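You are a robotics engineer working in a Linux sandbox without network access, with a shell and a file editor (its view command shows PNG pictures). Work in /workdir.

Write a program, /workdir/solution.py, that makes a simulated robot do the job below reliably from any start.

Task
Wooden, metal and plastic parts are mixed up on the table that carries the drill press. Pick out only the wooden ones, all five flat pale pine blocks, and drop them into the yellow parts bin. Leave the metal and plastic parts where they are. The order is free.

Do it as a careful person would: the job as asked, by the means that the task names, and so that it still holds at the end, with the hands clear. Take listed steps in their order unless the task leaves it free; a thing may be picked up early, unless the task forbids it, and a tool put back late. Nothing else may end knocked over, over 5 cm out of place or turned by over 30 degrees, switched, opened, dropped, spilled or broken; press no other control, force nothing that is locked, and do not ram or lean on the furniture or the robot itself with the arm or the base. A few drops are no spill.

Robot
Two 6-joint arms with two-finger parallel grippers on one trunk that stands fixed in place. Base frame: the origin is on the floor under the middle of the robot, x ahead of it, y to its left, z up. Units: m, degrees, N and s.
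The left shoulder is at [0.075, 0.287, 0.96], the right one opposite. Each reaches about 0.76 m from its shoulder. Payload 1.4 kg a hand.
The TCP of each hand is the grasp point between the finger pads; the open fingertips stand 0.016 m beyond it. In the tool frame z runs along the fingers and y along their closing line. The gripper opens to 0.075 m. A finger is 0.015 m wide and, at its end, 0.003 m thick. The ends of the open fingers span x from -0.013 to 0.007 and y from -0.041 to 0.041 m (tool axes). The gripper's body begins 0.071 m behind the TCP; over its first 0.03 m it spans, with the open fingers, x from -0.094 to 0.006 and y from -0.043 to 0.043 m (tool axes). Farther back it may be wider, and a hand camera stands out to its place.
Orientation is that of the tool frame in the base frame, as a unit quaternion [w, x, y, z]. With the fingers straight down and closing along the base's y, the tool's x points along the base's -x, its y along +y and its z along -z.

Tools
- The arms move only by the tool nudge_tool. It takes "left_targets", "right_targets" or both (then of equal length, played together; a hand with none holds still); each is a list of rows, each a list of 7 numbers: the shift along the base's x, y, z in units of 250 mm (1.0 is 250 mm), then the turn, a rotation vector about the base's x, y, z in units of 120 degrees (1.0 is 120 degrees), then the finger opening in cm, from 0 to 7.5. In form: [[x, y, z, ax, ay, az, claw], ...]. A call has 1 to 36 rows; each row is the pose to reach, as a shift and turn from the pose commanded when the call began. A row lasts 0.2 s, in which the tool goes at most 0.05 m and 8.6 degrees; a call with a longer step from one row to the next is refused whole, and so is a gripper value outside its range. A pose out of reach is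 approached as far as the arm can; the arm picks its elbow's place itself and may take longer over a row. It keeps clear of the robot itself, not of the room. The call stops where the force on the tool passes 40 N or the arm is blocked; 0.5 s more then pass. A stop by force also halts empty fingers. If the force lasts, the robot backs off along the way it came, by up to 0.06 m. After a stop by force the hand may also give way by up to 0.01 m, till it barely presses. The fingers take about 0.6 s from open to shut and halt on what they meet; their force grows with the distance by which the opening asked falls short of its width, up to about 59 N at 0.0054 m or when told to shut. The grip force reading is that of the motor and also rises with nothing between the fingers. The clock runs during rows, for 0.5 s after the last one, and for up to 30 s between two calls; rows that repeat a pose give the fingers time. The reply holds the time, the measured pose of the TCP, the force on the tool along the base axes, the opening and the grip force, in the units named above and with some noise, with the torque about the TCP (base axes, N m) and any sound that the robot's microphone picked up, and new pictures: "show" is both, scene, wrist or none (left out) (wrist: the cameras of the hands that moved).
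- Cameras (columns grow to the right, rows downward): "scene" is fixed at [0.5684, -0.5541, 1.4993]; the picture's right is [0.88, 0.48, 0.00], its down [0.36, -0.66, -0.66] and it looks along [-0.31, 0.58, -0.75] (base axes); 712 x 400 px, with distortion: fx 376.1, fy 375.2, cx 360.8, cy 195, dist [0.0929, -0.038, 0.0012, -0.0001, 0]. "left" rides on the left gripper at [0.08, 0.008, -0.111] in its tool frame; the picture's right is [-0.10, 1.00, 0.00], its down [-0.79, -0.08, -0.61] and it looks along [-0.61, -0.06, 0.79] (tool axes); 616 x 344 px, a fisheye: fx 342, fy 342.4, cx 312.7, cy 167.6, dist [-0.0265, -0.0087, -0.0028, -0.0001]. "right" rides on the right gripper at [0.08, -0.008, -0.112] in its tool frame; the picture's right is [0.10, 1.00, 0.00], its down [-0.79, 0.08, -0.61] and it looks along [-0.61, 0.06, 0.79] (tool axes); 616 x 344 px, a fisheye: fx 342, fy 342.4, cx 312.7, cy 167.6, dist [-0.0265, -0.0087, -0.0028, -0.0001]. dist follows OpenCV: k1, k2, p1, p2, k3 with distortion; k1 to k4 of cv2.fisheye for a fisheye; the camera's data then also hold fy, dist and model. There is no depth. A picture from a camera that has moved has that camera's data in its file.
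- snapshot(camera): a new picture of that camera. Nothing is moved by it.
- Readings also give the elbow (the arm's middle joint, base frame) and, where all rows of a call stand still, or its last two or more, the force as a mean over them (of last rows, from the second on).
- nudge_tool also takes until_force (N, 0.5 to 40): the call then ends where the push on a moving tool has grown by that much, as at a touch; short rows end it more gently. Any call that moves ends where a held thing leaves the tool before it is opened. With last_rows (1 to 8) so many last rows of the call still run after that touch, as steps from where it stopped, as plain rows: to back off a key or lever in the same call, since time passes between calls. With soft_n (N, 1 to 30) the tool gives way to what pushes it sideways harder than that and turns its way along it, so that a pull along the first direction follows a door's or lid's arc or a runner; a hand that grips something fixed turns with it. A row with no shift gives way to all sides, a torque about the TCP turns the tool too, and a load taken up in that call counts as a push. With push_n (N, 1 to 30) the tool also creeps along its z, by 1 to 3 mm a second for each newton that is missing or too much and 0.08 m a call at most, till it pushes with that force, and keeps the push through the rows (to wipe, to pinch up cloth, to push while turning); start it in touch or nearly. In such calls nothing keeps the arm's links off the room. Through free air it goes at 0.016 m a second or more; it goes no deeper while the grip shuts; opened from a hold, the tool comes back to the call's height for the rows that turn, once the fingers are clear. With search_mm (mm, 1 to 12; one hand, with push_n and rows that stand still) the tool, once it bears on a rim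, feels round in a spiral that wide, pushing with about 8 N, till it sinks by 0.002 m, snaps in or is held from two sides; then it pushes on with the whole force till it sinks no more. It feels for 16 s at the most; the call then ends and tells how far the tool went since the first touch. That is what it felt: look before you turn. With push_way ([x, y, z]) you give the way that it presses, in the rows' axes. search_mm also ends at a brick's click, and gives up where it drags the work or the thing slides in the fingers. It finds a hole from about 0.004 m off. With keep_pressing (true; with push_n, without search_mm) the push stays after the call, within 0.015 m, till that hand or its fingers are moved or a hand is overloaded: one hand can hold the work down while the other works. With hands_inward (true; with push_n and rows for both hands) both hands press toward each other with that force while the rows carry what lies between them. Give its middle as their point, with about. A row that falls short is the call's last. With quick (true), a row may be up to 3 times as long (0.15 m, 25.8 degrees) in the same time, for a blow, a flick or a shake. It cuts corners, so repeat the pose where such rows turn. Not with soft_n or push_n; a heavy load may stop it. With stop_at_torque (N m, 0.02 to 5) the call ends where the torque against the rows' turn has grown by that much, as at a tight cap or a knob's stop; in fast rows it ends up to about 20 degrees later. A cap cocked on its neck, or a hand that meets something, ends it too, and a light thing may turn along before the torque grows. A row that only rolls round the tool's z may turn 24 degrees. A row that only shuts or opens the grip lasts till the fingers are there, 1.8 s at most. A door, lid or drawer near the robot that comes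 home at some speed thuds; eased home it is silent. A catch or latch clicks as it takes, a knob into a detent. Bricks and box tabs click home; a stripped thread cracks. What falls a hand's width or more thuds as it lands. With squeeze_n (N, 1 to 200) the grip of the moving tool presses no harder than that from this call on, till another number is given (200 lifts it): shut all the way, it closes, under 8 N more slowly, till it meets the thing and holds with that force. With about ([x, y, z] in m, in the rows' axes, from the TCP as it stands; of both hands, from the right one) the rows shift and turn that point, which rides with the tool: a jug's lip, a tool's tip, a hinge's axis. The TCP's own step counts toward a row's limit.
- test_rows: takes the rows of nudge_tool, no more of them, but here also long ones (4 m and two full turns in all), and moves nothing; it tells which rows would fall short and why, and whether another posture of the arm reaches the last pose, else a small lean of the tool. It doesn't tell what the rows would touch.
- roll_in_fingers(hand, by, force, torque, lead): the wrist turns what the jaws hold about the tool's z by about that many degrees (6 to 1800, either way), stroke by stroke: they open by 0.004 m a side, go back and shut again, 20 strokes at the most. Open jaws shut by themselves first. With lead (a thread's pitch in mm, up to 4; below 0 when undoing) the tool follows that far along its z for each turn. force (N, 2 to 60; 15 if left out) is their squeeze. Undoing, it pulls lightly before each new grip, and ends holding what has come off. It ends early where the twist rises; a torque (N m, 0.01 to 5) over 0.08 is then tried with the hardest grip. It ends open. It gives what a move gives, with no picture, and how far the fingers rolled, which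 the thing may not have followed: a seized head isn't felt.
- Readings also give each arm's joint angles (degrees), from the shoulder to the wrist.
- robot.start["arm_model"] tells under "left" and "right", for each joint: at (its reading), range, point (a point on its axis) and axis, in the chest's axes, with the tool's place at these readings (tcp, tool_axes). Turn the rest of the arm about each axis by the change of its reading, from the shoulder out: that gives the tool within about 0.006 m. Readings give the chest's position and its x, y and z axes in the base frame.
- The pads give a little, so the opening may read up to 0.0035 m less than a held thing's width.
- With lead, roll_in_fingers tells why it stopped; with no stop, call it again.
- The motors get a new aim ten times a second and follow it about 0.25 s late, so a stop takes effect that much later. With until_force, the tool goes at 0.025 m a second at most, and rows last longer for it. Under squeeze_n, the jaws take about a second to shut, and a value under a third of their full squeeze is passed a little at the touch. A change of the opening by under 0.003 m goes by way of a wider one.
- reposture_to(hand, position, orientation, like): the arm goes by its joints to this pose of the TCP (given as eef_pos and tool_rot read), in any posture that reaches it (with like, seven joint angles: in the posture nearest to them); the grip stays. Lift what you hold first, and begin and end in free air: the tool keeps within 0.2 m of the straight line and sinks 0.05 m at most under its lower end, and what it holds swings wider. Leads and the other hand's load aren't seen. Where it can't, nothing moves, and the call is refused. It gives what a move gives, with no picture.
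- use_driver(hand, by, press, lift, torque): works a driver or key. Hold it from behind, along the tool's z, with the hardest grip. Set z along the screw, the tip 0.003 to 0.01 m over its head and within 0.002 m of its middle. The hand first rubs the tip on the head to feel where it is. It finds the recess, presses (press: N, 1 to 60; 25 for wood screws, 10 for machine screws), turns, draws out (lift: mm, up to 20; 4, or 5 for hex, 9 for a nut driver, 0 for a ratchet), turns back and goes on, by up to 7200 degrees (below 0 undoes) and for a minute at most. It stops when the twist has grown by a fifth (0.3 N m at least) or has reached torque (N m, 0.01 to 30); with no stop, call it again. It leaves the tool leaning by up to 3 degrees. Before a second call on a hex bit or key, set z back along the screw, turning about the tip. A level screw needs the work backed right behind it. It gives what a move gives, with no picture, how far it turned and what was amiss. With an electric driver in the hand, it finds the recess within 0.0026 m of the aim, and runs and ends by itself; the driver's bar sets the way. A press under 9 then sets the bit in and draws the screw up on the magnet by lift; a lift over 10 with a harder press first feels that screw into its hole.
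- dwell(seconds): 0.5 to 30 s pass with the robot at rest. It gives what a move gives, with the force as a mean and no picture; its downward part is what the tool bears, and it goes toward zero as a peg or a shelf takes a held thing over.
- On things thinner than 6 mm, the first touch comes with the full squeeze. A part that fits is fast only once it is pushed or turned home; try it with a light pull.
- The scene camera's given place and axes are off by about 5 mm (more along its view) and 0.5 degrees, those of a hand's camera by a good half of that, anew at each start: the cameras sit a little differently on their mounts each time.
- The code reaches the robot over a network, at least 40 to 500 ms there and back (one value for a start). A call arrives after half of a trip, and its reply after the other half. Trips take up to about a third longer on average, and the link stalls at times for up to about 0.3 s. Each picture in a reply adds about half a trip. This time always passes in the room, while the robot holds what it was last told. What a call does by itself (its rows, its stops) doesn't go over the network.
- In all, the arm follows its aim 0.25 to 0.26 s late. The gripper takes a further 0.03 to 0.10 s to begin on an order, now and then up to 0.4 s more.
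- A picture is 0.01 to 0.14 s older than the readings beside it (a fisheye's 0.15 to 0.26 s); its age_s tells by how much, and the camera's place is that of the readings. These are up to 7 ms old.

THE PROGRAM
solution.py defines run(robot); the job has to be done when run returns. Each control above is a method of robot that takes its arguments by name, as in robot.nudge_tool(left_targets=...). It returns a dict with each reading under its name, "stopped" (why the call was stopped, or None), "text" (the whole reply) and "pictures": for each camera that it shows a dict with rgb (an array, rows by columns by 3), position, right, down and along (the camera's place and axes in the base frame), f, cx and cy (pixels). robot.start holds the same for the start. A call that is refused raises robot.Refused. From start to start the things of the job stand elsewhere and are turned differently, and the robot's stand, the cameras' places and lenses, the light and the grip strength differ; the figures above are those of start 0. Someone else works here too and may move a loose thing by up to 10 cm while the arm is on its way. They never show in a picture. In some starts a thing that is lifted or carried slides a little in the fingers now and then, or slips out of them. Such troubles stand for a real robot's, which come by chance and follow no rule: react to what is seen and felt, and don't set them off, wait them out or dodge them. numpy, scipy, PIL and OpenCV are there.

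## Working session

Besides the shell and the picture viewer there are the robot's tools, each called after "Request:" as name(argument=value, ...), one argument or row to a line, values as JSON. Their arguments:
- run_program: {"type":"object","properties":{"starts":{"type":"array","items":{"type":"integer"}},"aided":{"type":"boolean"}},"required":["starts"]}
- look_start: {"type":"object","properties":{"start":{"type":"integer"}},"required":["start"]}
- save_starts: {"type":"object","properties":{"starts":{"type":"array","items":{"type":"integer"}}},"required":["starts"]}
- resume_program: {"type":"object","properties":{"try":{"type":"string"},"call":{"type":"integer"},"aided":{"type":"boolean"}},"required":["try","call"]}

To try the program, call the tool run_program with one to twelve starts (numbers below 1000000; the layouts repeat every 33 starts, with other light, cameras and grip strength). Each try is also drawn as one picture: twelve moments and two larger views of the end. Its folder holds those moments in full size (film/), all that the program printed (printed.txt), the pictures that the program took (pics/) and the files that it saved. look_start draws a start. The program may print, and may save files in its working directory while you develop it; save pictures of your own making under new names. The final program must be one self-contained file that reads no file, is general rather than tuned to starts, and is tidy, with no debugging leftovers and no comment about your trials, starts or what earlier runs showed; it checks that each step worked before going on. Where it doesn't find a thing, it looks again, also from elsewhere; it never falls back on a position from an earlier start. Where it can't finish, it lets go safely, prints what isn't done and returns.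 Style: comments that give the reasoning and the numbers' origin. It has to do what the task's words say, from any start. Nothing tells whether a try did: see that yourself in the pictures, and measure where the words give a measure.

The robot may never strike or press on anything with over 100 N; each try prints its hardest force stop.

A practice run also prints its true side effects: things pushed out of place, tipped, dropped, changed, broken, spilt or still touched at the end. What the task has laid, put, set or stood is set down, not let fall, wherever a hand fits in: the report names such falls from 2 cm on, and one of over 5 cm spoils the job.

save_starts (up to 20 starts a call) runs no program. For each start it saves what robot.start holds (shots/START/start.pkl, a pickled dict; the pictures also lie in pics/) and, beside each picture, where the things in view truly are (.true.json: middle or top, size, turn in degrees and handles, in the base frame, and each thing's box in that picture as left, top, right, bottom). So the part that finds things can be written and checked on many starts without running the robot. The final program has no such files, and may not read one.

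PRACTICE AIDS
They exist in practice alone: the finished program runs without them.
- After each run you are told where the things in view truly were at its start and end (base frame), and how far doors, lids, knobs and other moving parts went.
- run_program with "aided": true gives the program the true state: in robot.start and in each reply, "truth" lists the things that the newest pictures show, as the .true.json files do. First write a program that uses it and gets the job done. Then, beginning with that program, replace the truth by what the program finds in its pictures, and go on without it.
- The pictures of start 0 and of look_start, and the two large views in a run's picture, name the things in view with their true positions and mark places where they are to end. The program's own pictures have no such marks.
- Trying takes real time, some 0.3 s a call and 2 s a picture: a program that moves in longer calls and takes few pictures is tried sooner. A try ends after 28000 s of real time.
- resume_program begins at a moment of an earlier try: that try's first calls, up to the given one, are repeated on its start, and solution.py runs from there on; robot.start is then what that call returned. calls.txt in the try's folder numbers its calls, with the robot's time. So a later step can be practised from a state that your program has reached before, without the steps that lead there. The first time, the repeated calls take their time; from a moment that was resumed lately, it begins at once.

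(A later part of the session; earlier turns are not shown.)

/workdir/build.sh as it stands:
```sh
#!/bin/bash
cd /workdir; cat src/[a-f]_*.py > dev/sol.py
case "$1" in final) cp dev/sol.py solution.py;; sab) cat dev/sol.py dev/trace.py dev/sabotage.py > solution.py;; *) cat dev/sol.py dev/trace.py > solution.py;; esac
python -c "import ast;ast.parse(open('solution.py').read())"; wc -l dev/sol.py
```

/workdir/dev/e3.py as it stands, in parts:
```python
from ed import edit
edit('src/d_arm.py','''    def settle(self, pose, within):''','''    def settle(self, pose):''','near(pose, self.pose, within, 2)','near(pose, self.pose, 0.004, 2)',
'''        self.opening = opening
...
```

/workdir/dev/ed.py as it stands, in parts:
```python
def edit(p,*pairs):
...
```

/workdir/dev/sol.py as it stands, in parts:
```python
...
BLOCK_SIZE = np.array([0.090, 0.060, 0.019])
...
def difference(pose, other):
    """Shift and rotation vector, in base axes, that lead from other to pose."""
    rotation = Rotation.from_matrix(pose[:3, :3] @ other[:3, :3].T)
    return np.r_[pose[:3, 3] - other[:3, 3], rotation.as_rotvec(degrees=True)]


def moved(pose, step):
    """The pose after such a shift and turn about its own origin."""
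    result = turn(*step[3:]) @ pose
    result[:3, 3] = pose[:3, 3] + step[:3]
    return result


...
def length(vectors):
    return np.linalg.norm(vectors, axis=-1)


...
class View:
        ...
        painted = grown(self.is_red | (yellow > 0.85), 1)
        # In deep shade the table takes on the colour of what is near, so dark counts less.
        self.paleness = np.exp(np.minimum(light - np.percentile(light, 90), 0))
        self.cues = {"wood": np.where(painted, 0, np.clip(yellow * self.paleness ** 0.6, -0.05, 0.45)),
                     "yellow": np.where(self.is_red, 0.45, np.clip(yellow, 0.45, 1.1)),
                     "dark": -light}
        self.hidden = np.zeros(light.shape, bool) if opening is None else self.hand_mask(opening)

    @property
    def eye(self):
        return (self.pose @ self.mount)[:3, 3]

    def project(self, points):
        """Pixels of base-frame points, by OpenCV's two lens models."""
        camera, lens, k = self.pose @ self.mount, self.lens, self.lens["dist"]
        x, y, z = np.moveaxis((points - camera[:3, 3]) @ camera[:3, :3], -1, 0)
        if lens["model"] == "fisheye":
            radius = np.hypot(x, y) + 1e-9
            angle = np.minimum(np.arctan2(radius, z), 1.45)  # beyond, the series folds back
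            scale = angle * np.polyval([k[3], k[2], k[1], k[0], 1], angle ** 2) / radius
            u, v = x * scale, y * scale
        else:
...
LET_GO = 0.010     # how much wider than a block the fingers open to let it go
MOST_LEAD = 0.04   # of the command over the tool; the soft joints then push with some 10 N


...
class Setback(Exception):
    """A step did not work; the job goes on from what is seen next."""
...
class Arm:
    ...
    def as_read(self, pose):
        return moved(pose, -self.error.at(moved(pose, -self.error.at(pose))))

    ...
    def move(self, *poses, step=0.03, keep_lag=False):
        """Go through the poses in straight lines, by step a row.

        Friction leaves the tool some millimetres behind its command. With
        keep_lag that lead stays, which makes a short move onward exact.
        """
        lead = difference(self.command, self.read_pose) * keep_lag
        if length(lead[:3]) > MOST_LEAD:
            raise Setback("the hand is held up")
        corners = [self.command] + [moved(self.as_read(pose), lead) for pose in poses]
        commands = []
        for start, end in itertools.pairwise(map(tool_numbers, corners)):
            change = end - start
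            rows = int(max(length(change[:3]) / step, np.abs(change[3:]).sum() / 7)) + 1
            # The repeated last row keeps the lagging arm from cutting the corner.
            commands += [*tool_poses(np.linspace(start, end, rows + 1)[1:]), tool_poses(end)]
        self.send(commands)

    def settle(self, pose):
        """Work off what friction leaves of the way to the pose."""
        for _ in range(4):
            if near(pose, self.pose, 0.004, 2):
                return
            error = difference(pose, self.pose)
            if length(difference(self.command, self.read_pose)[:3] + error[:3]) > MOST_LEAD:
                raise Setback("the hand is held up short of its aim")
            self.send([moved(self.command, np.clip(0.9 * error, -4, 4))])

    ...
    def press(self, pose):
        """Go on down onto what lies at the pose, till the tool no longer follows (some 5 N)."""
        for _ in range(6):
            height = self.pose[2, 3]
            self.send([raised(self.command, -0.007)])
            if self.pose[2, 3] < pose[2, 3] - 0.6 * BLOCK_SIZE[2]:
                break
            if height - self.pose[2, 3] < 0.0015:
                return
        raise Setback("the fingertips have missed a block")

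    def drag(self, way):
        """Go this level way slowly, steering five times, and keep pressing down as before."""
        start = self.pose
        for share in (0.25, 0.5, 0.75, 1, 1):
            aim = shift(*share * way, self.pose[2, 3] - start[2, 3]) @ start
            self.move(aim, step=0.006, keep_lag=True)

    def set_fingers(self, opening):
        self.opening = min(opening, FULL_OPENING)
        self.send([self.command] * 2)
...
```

```bash
cd /workdir; sed 's/, /,/g; s/ parts \[.*\]\]//; s/  */ /g' runs/015_start16/trace.txt | grep -A19 SLIDE | cut -c1-150 | tail -42; sed 's/, /,/g; s/ parts \[.*\]\]//; s/  */ /g' runs/013_start16/trace.txt | grep -A19 SLIDE | cut -c1-150 | sed -n 21,42p
```

```text
--
SLIDE ['right',(430,-23,92)]
 184.3 l n17 at [274,412,987,0,1,-12] lag [4,2,0] F [1.8,0.2,1.0] w 0.075 
 189.0 r n20 at [421,-6,846,-60,1,-1] lag [1,0,3] F [-5.2,-3.5,-1.0] w 0.075 
 look 20 corr [ 2.3 -4.2 4. -1.2 -0.1 0.4] seen [(430,-22,92),(461,-180,102),(559,-90,103)] kept [] marks [(494,190,1),(765,76,87)]
 191.2 r n 2 at [423,-9,850,-60,0,-1] lag [1,1,3] F [-3.6,-2.6,0.3] w 0.0 
 193.5 r n 8 at [433,-19,775,-60,0,-1] lag [3,3,6] F [-1.5,0.1,2.2] w 0.0 
 194.3 r n 1 at [431,-21,769,-60,0,0] lag [4,4,7] F [0.3,0.7,1.9] w 0.0 
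 195.3 r n 2 at [430,-21,761,-60,0,0] lag [4,4,7] F [-0.8,-0.1,1.9] w 0.0 
 196.3 r n 2 at [427,-23,751,-60,0,0] lag [1,3,4] F [-2.1,-0.4,1.5] w 0.0 
 197.3 r n 2 at [427,-24,747,-60,-1,0] lag [-2,1,4] F [-4.4,-2.1,1.2] w 0.0 
 198.1 r n 1 at [429,-23,740,-60,0,0] lag [1,2,5] F [-2.6,-0.8,1.0] w 0.0 
 199.0 r n 1 at [430,-21,739,-60,1,0] lag [2,4,11] F [1.3,0.7,1.9] w 0.0 
 200.4 r n 4 at [440,-21,736,-60,0,1] lag [-1,4,8] F [-5.0,-2.6,2.2] w 0.0 
 201.8 r n 4 at [456,-22,732,-60,1,0] lag [1,3,4] F [-5.4,-2.3,1.0] w 0.0 
 203.2 r n 4 at [466,-19,734,-60,1,0] lag [0,3,6] F [-5.7,-3.2,0.5] w 0.0 
 204.6 r n 4 at [480,-19,733,-60,1,0] lag [0,4,5] F [-6.1,-2.9,1.7] w 0.0 
 205.6 r n 2 at [479,-20,733,-59,0,0] lag [-1,3,5] F [-7.9,-2.6,2.1] w 0.0 
 206.8 r n 3 at [476,-20,762,-59,-1,0] lag [-3,0,-8] F [2.4,1.1,-1.9] w 0.0 
 209.1 r n 8 at [455,-6,834,-60,-1,0] lag [1,-2,-9] F [5.1,3.0,-0.9] w 0.0 
 210.4 r n 2 at [453,-7,835,-60,-1,0] lag [-1,-3,-8] F [-2.2,-0.1,-2.0] w 0.0746 
--
SLIDE ['right',(433,-21,91)]
 218.9 r n14 at [383,-21,837,0,0,-14] lag [-1,0,-5] F [4.7,3.0,-1.1] w 0.0746 
 look 23 corr [ 1.5 -5.1 -0.5 -0.6 0.5 -0.3] seen [(460,-180,102),(433,-20,90),(560,-91,103)] kept [] marks [(494,190,0),(765,76,87)]
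 221.1 r n 2 at [384,-26,837,-1,-1,-14] lag [-1,-1,-5] F [2.6,0.9,-0.9] w 0.0 
 223.4 r n 8 at [427,-21,769,0,0,-15] lag [-2,-1,2] F [-3.9,-2.8,1.0] w 0.0 
 224.4 r n 2 at [427,-21,761,0,0,-15] lag [-2,-1,1] F [-3.6,-1.2,1.1] w 0.0 
 225.4 r n 2 at [431,-18,758,0,0,-16] lag [0,1,5] F [-0.1,-0.6,2.5] w 0.0 
 226.4 r n 2 at [427,-20,745,0,0,-15] lag [-1,1,3] F [-3.2,-2.4,0.6] w 0.0 
 227.2 r n 1 at [427,-21,738,0,0,-14] lag [-1,0,4] F [-1.4,-1.8,1.8] w 0.0 
 228.0 r n 1 at [428,-20,734,0,0,-15] lag [-1,1,7] F [-4.7,-3.4,3.5] w 0.0 
 228.8 r n 1 at [428,-20,733,0,0,-15] lag [-1,1,13] F [-3.8,-3.1,5.6] w 0.0 
 230.2 r n 4 at [433,-20,732,1,0,-13] lag [-8,1,12] F [-4.8,-3.1,4.6] w 0.0 
 231.8 r n 5 at [456,-16,732,0,1,-15] lag [-4,5,12] F [-5.2,-1.3,3.3] w 0.0 
 233.0 r n 3 at [466,-19,732,0,1,-15] lag [-3,6,12] F [-6.1,-4.2,4.3] w 0.0 
 234.4 r n 4 at [476,-19,731,0,0,-14] lag [-3,6,11] F [-8.4,-4.3,4.6] w 0.0 
 235.4 r n 2 at [477,-19,732,0,0,-14] lag [-3,7,11] F [2.8,2.9,4.6] w 0.0 
 236.6 r n 3 at [472,-23,758,0,-1,-13] lag [-4,-3,-10] F [0.4,0.8,-2.7] w 0.0 
 239.2 r n10 at [419,-21,836,0,0,-14] lag [0,-1,-6] F [4.5,3.0,-0.4] w 0.0 
 240.6 r n 2 at [419,-21,836,0,0,-14] lag [0,-1,-6] F [2.2,0.7,-0.4] w 0.0746 
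 look 24 corr [ 0.6 0.7 1.7 -0.1 0.2 0.1] seen [(460,-180,102),(559,-91,103),(471,-17,89)] kept [] marks [(494,189,0),(765,76,87)]
--
SLIDE ['right',(432,-34,82)]
 408.4 l n10 at [270,411,1008,0,0,0] lag [0,1,0] F [-3.0,-1.5,-1.8] w 0.0748 
 413.0 r n20 at [423,-15,848,-60,1,0] lag [1,1,5] F [-4.3,-1.8,-0.4] w 0.075 
 look 50 corr [ 2.7 -3.2 6.1 -1.2 0.2 0.5] seen [(430,-33,82),(459,-186,102)] kept [] marks [(492,187,0),(762,77,89)]
 415.4 r n 2 at [425,-18,853,-59,-1,-1] lag [1,2,4] F [-4.6,-3.4,0.6] w 0.0 
 421.5 r n27 at [428,-35,762,80,0,1] lag [-2,-2,-6] F [4.0,3.9,-1.0] w 0.0 
 422.3 r n 1 at [428,-34,766,80,0,0] lag [-3,-3,-7] F [3.4,1.5,-1.5] w 0.0 
 423.3 r n 2 at [432,-30,763,80,-1,-1] lag [0,0,0] F [6.3,5.3,-0.4] w 0.0 
 424.3 r n 2 at [430,-32,752,80,0,0] lag [0,1,6] F [-1.5,-3.0,1.7] w 0.0 
 425.1 r n 1 at [430,-32,744,80,0,0] lag [0,1,5] F [-4.3,-4.1,1.9] w 0.0 
 425.9 r n 1 at [432,-31,740,80,0,-1] lag [2,3,8] F [1.7,1.1,2.5] w 0.0 
 426.6 r n 1 at [431,-32,730,80,0,-1] lag [1,2,6] F [0.1,0.1,1.6] w 0.0 
SETBACK ('the fingertips meet nothing',)
 427.9 r n 2 at [431,-32,730,80,0,-1] lag [2,2,5] F [1.8,0.8,1.1] w 0.01 
 429.1 r n 3 at [427,-35,757,80,0,0] lag [-4,-4,-9] F [0.5,-0.6,-1.6] w 0.01 
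 430.4 r n 2 at [428,-35,760,80,0,0] lag [-3,-3,-6] F [0.2,-0.3,-1.5] w 0.0746 
FIND_AGAIN []
 437.1 r n30 at [412,-36,890,-40,0,19] lag [2,-3,2] F [-5.7,-3.6,-1.7] w 0.0746 
 look 51 corr [ 1.2 0.7 2.2 0.4 -0.2 0. ] seen [(429,-35,82),(457,-185,103)] kept [] marks [(492,186,1),(762,77,89)]
 442.6 r n19 at [274,-411,1008,0,0,0] lag [4,-1,1] F [2.9,-0.8,1.6] w 0.0746 
--
```

```bash
cd /workdir/dev; export OPENBLAS_NUM_THREADS=1; python - <<'E'
from ed import edit
edit('src/d_arm.py',
'''MOST_LEAD = 0.04   # of the command over the tool; the soft joints then push with some 10 N
''','''MOST_LEAD = 0.045  # of the command over the tool; the soft joints then push with some 15 N
''',
'''        lead = difference(self.command, self.read_pose) * keep_lag
        if length(lead[:3]) > MOST_LEAD:
            raise Setback("the hand is held up")
        corners = [self.command] + [moved(self.as_read(pose), lead) for pose in poses]
''','''        corners = [self.command] + [moved(self.as_read(pose), keep_lag * self.lead) for pose in poses]
''',
'''    @property
    def width(self):''','''    @property
    def lead(self):
        return difference(self.command, self.read_pose)

    @property
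    def width(self):''',
'length(difference(self.command, self.read_pose)[:3] + error[:3])','length(self.lead[:3] + error[:3])',
'0.6 * BLOCK_SIZE[2]','0.8 * BLOCK_SIZE[2]',
'''            self.move(aim, step=0.006, keep_lag=True)
''','''            self.move(aim, step=0.006, keep_lag=True)
            if length(self.lead[:2]) > MOST_LEAD:
                raise Setback("a block does not slide")
''')
E
cd ..; ./build.sh; awk '{print length}' dev/sol.py | sort -n | awk '$1>100' | uniq -c | tr '\n' ';'; which black ruff flake8 pyflakes; python -m pyflakes --version
```

```text
1807 dev/sol.py
      9 101;      6 102;      7 103;      8 104;      3 105;      2 106;      2 107;      2 108;      1 109;      1 110;      2 111;      2 112;      1 114;      1 119;which: no black in (/usr/local/sbin:/usr/local/bin:/usr/sbin:/usr/bin:/sbin:/bin)
which: no ruff in (/usr/local/sbin:/usr/local/bin:/usr/sbin:/usr/bin:/sbin:/bin)
which: no flake8 in (/usr/local/sbin:/usr/local/bin:/usr/sbin:/usr/bin:/sbin:/bin)
which: no pyflakes in (/usr/local/sbin:/usr/local/bin:/usr/sbin:/usr/bin:/sbin:/bin)
python3.13: No module named pyflakes
```

```bash
cd /workdir/dev; export OPENBLAS_NUM_THREADS=1; cp -r ../src ../src_v4c; (python t_plan.py | sed 's/ [0-9]*s / /' > plan_before.txt); cat t_world.py; cd ..; awk 'length>100{print FILENAME":"FNR": "$0}' src/*.py; cut -c1-260 dev/plan_before.txt
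```

```text
from common import load,readpose,SHOTS,things
from sol import *
import time,sys
np.set_printoptions(precision=1,suppress=True,linewidth=200)
def mkviews(s):
    V=[]
    for h in('left','right'):
        p=s['pictures'][h];T=readpose(s,h);mount=np.linalg.inv(T)@camera_pose(p);t=table_tint(p['rgb'])
        v=View(p,t,mount,spreads(.003,.003,.3,.3));fit([v],[Thing(FingerOutline(),np.eye(4),spreads())],0.007,move_views=True)
        V.append(View(p,t,T,spreads(.006,.006,2.5,2.5),v.pose,0.075))
    p=s['pictures']['scene'];V.append(View(p,table_tint(p['rgb']),camera_pose(p),spreads(.008,.012,.5,.5)))
    return V
def one(i):
    s,tr=load(i);th=things(tr);t0=time.time();V=mkviews(s);w=Workplace();w.find_table(V)
    if w.bin is None: return f'{i} no bin'
    w.update(V)
    b=[t for t in th if t['name']=='parts bin'][0]
    out=f"{i:2d} z{(w.table-.7)*1e3:5.1f} bin {length(w.bin.pose[:2,3]-b['centre'][:2])*1e3:.0f}"
    if w.press: out+=f" P"
    B=np.array([t['centre'][:2] for t in th if t['name']=='pine blank'])
    out+=f" n={len(w.blocks)} err {np.array([length(B-k.pose[:2,3]).min()*1e3 for k in w.blocks]).round().astype(int)}"
    P=[t for t in th if t['name'] not in('pine blank','parts bin')]
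    for t in P:
        d=[(length(p[:2,3]-t['centre'][:2]),*sz) for p,sz in w.parts];d=min(d,default=(1,0,0))
        out+=f" {t['name'][0]}{d[1]*1e3:.0f}x{d[2]*1e3:.0f}" if d[0]<.03 else f" NO{t['name'][0]}"
    out+=f" +{sum(p[1,3]<.05 and all(length(p[:2,3]-t['centre'][:2])>.03 for t in P) for p,_ in w.parts)}"
    out+=f" sure {w.bin_is_sure} {bin_overlap(V,w.bin.pose):.2f}"
    ref=w.bin.pose; w.bin=Thing(BIN,shift(.02,-.08)@ref,KNOWN_PLACE); V[2].spread=spreads(); V[2].prior=V[2].pose; w.watch_bin(V[2]); out+=f" refound {apart(w.bin.pose,ref)*1e3:.0f} {w.bin_is_sure}"
    return out
if __name__=='__main__':
    from multiprocessing import Pool
    cv2.setNumThreads(1)
    for o in Pool(2).imap(one,[int(a) for a in sys.argv[1:]] or SHOTS): print(o)
src/b_view.py:49:         self.cues = {"wood": np.where(painted, 0, np.clip(yellow * self.paleness ** 0.6, -0.05, 0.45)),
src/b_view.py:221:                 rate = (view.misses(points + 1e-5 * np.eye(3)[:, None], normals, edges) - miss).T / 1e-5
src/c_world.py:57:     """The share of a block's silhouette that is wood which no other thing explains, less bare ground."""
src/c_world.py:71:         covered = np.any([view.silhouette(apply(pose, part.corners)) for part in BIN.pieces], axis=0)
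src/c_world.py:207:         _, _, patches, middles = cv2.connectedComponentsWithStats(shrunk(votes > 0, 3).astype(np.uint8))
src/c_world.py:219:                 outline = view.eye[:2] + rays[:, :2] * (height - view.eye[2]) / rays[:, 2:] - middle[:2]
src/c_world.py:221:                 cv2.fillConvexPoly(shadow, cv2.convexHull((outline[:, ::-1] / cell + 28.5).astype(np.int32)), 1)
src/c_world.py:230:         return self.press is not None and (self.press.depth(place) > 0 or self.press.local(place)[1] < 0)
src/c_world.py:242:         """A block at this pose, tied to what it rests on, and to its old place if it is still there."""
src/c_world.py:253:             if self.lies_flat(known.pose) and near(block.pose @ turn(z=end), known.pose, *SAME_PLACE):
src/c_world.py:254:                 return Thing(BLOCK, block.pose @ turn(z=end), KNOWN_PLACE, self.laid_flat(known.pose).pose)
src/c_world.py:312:         trials += [(pose, spread, weight / (1 + collides(pose, flat))) for pose, spread, weight in guesses]
src/c_world.py:329:         """Bring all up to date, the cameras' poses too. With tumbled, look for blocks in any pose."""
src/c_world.py:349:         """Whether the view shows wood in the bin, right under a block that left the hand at this pose."""
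src/c_world.py:357:         """Whether a block lost at this pose shows in the bin, if only as wood where there was none."""
src/d_arm.py:96:         cosine = (length(span) ** 2 - self.upper ** 2 - self.fore ** 2) / (2 * self.upper * self.fore)
src/d_arm.py:125:         return np.minimum(frame["spare"], 0.003 * np.minimum(angles - low, high - angles).min(axis=-1))
src/d_arm.py:211:         pose[:3, :3] = Rotation.from_quat(np.roll(self.reply[self.side + "_tool_rot"], -1)).as_matrix()
src/d_arm.py:242:         """A box round the hand, wrist and forearm at this pose, for the other arm to keep out of."""
src/d_arm.py:244:         return box_between(np.eye(4), (centres.T - radii).min(axis=1), (centres.T + radii).max(axis=1))
src/d_arm.py:297:         corners = [self.command] + [moved(self.as_read(pose), keep_lag * self.lead) for pose in poses]
src/e_plan.py:27:     """The tool poses drawn up in the plane between the fingers, so that these pass what is there."""
src/e_plan.py:77:             costs += (apart(stages[0], failed) < 0.03) & (stages[0, :, :3, 0] @ failed[:3, 0] > 0.97)
src/e_plan.py:93:         poses = raised(poses, np.maximum(0, self.place.table + TIP_CLEARANCE - lowest_point(poses, hand)))
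src/e_plan.py:96:         return cheapest(poses, costs + ((pitch + 12) / 45) ** 2 + (offset / 0.04) ** 2 + abs(lean) / 20)
src/e_plan.py:111:         x, y, z, yaw, pitch = combinations(np.arange(-0.18, 0.07, 0.04), (-0.08, -0.04, 0, 0.04, 0.08),
src/e_plan.py:118:         costs = self.costs([poses], self.arm.hand) + 30 * length(sight - aim) ** 2 + 4 * length(sight[:, :2]) ** 2
src/e_plan.py:182:         poses = poses_with([0, 0, FINGERTIP], apply(block.pose, np.transpose(spots)), yaw, lean, pitch)
src/e_plan.py:184:         touches += (pitch / 40) ** 2 + (lean / 30) ** 2 + (yaw / 300) ** 2 + 7 * np.abs(np.delete(spots, up, 0)).sum(0)
src/e_plan.py:189:             track = np.linspace(block.pose, shift(*way + SLIDE_LOSS / 2 * unit(way)) @ block.pose, 6)
src/e_plan.py:192:                 cost, pose = cheapest(poses, touches + self.costs([shift(*way) @ poses], hand, block))
src/e_plan.py:207:         return 30 * height * (1 + 2 * shortfall(gap, 0.05) + 4 * shortfall(place.inside_table(blocks), 0.04))
src/e_plan.py:217:         for margin, bound in (arm.room_left(poses, boxes, arm.hand), 0), (arm.reach_left(poses), -0.01):
src/e_plan.py:221:             costs = costs + shortfall(least, 0.02) + (least < needed) * BARRED * (1 + needed - least)
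src/e_plan.py:233:         routes = np.tile(np.repeat([tool_numbers(self.arm.pose), tool_numbers(goal)], (3, 2), axis=0),
src/e_plan.py:238:         bends[..., :2] += np.transpose(inward)[..., None] * unit(self.arm.linkage.root[:2] - bends[..., :2])
src/e_plan.py:244:             routes = route + scale * np.pad(changes, [(1, 0), (1, 1), (0, 0)]) * [0.03, 0.03, 0.03, 30, 0, 15]
src/f_job.py:14:         self.plan = {left: Planner(left, right, self.place), right: Planner(right, left, self.place)}
src/f_job.py:65:             views.append(View(reply["pictures"]["scene"], self.scene_tint, self.scene, SCENE_CAMERA))
src/f_job.py:72:                 self.filler = min(self.arms, key=lambda arm: length(self.place.bin.local(arm.linkage.root)))
src/f_job.py:134:             if self.place.has_fallen_into_bin(self.look(self.filler), pose) and self.unaccounted > 0:
src/f_job.py:151:             margins = arm.room_left(grip, self.place.boxes(block), arm.hand), arm.reach_left(over(grip))
src/f_job.py:253:         return min(self.plan[arm].grip(pose, block)[0] + (arm is not self.filler) for arm in arms or self.arms)
src/f_job.py:258:         for step, block, arm in itertools.product((self.pick, self.slide), self.place.free_blocks(), self.arms):
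src/f_job.py:303:                 self.place.blocks = [other for other in self.place.blocks if not collides(other.pose, [block])]
src/f_job.py:329:             return "Not done: the drill press was not found, so it was not safe to reach for the blocks."
src/f_job.py:332:         return (f"Not done: {self.in_bin} of the blocks are in the bin, {len(self.place.blocks)} still "
0: L0.2/-0 (x-53 z2 p-0) L0.5/-12 (x46 z2 p-12) L0.5/-36 (x-53 z51 p12) R0.1/-24 ->[43 -4] L0.0/-12 (x46 z26 p-6) R0.0/-12 ->[43 -4] L0.0/-12 (x-53 z40 p-12) calls 139 Done: all five blocks are in the bin. | 
1: L0.4/-0 (x-53 z11 p-12) L1.0/-24 (x46 z19 p-0) R0.3/12 ->[47 -8] L0.1/-24 (x-53 z21 p-24) R0.1/-24 ->[47 -8] L0.1/-24 (x46 z38 p-0) SLIDEr[ 39 -19][ 32 -15]/-0 R0.1/-12 ->[47 -6] L0.1/-24 (x-53 z40 p-24) calls 172 Done: all five blocks are in the bin. | 
2: L0.2/-0 (x-53 z2 p-0) L0.7/-24 (x46 z20 p-12) R0.1/-0 ->[ 41 -12] L0.1/-24 (x-53 z21 p-24) R0.0/-12 ->[43 -4] L0.0/-12 (x46 z26 p-6) SLIDEr[53 -7][-70  -7]/15 L0.7/12* (x-53 z40 p12) calls 154 Done: all five blocks are in the bin. | 
3: SLIDEl[33  2][ 18 -30]/-0 L0.1/-12 (x-53 z2 p-12) L0.7/-12 (x46 z2 p-12) L1.8/-0* (x-53 z21 p-0) R0.3/-36 ->[41 -6] L0.0/-12 (x46 z26 p-6) R0.0/-12 ->[ 37 -10] L0.0/-12 (x-53 z40 p-12) calls 153 Done: all five blocks are in the bin. | 
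4: SLIDEr[36  0][ 16 -31]/-0 L0.2/-12 (x-53 z2 p-12) L0.7/-24 (x46 z11 p-24) R0.8/-36 ->[41 -6] L0.0/-12 (x-53 z21 p-12) R0.7/-36 ->[41 -6] L0.0/-12 (x46 z43 p-30) R0.0/-12 ->[39 -8] L0.0/-12 (x-53 z40 p-12) calls 171 Done: all five blocks are in the bin. | 
5: L0.4/-0 (x-53 z2 p-0) L0.7/-12* (x46 z16 p-6) L0.5/-12 (x-53 z21 p-12) R0.3/-36 ->[43 -2] L0.0/-12 (x46 z26 p-6) R0.0/-12 ->[43 -4] L0.0/-12 (x-53 z40 p-12) calls 138 Done: all five blocks are in the bin. | 
6: L0.4/-0 (x-53 z7 p6) L0.3/-36 (x46 z19 p-12) L0.6/-12 (x-53 z26 p-6) R0.0/-12 ->[ 37 -10] L0.0/-12 (x46 z26 p-6) R0.3/-36 ->[39 -8] L0.0/-12 (x-53 z65 p24) calls 139 Done: all five blocks are in the bin. | 
7: L0.4/-0 (x-53 z11 p-12) L0.6/-36 (x46 z19 p-12) L1.0/-24 (x-53 z21 p-24) R0.4/-0* ->[ 37 -10] L0.0/-12 (x46 z26 p-6) R0.4/-0 ->[ 37 -10] L0.0/-12 (x-53 z40 p-12) calls 139 Done: all five blocks are in the bin. | 
8: L0.4/-0 (x-53 z11 p-12) L0.3/12 (x46 z2 p12) L0.1/-24 (x-53 z21 p-24) R0.2/-24 ->[37 -8] L0.0/-12 (x46 z34 p6) R0.3/12 ->[37 -8] L0.0/-12 (x-53 z40 p-12) calls 139 Done: all five blocks are in the bin. | 
9: L1.1/-12* (x-53 z7 p-18) R0.5/-0 ->[41 -6] L0.4/-12 (x46 z20 p-0) L1.1/-36 (x-53 z21 p-36) R0.0/-12 ->[ 43 -12] L0.1/-24 (x46 z38 p-0) R0.3/12 ->[ 43 -12] L0.1/-24 (x-53 z40 p-24) calls 157 Done: all five blocks are in the bin. | 
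10: SLIDEr[39 -3][ -1 -20]/-0 L0.5/-12* (x-53 z7 p-18) R0.0/-12 ->[41 -8] L0.1/-24 (x46 z19 p-0) R0.0/-12 ->[ 43 -10] L0.1/-24 (x-53 z21 p-24) R0.0/-12 ->[ 43 -10] L0.1/-24 (x46 z38 p-0) SLIDEr[54 -9][-69 -11]/15 R0.3/-36 ->[41 -8] L0.1/-24 (x-53 z40 p-24) cal
11: L0.8/-0* (x-53 z2 p-0) L0.5/-36 (x46 z11 p-24) L0.8/-24 (x-53 z21 p-24) R0.0/-12 ->[45 -2] L0.0/-12 (x46 z26 p-18) R0.2/-24 ->[45 -2] L0.0/-12 (x-53 z40 p-12) calls 139 Done: all five blocks are in the bin. | 
12: L0.1/-24 (x-53 z2 p-24) L0.8/-24 (x46 z23 p-24) R0.8/-0* ->[43 -4] L0.0/-12 (x-53 z21 p-12) R0.0/-12 ->[43 -4] L0.0/-12 (x46 z30 p-24) SLIDEr[ 55 -16][-63  31]/15 L0.3/-36 (x-53 z40 p-36) calls 154 Done: all five blocks are in the bin. | 
13: L0.2/-0 (x-53 z2 p-0) L0.7/-24 (x46 z7 p-18) R0.3/-36 ->[ 43 -10] L0.1/-24 (x-53 z21 p-24) SLIDEr[53 -3][-50  -2]/-0 L0.4/-12* (x46 z26 p-18) R0.0/-12 ->[ 43 -12] L0.1/-24 (x-53 z40 p-24) calls 155 Done: all five blocks are in the bin. | 
14: L0.8/-0* (x-53 z2 p-0) L0.5/-12 (x46 z2 p-12) SLIDEl[38  6][ 33 -37]/-0 L0.1/-24 (x-53 z21 p-24) R0.3/-36 ->[43 -4] L0.0/-12 (x46 z26 p-6) R0.0/-12 ->[43 -4] L0.0/-12 (x-53 z40 p-12) calls 153 Done: all five blocks are in the bin. | 
15: L0.3/-36 (x-53 z27 p-0) L1.2/-12* (x46 z2 p-12) L0.9/-24 (x-53 z21 p-24) R0.0/-12 ->[47 -6] L0.1/-24 (x46 z26 p-18) SLIDEr[ 57 -12][-69 -11]/-0 R0.1/-24 ->[47 -8] L0.1/-24 (x-53 z40 p-24) calls 153 Done: all five blocks are in the bin. | 
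16: L1.4/-12* (x-53 z2 p-12) L0.8/-24 (x46 z20 p-12) SLIDEl[56  5][-46 -20]/-0 L0.1/-24 (x-53 z21 p-24) R0.0/-12 ->[47 -2] L0.1/-24 (x46 z26 p-18) R1.0/12* ->[47 -6] L0.1/-24 (x-53 z40 p-24) calls 152 Done: all five blocks are in the bin. | 
17: L0.4/-12* (x-53 z2 p-12) L0.3/-36 (x46 z19 p-12) L0.7/-24 (x-53 z26 p-18) R0.2/-12 ->[ 43 -12] L0.1/-24 (x46 z26 p-18) R0.0/-12 ->[ 41 -12] L0.1/-24 (x-53 z65 p12) calls 139 Done: all five blocks are in the bin. | 
18: L0.8/-0 (x-53 z2 p-0) L0.3/-36 (x46 z11 p-24) SLIDEl[51 -4][-29 -40]/-0 L0.1/-24 (x-53 z21 p-24) R0.0/-12 ->[ 43 -10] L0.1/-24 (x46 z30 p-24) SLIDEr[ 55 -26][-20   1]/-0 R0.1/-24 ->[ 43 -12] L0.1/-24 (x-53 z40 p-24) calls 167 Done: all five blocks are in t
19: L0.3/-36 (x-53 z7 p-30) L1.2/-0* (x46 z16 p-6) L1.3/-36 (x-53 z21 p-36) R0.3/-36 ->[43 -4] L0.0/-12 (x46 z26 p-6) R0.0/-12 ->[ 41 -12] L0.1/-24 (x-53 z40 p-24) calls 138 Done: all five blocks are in the bin. | 
```

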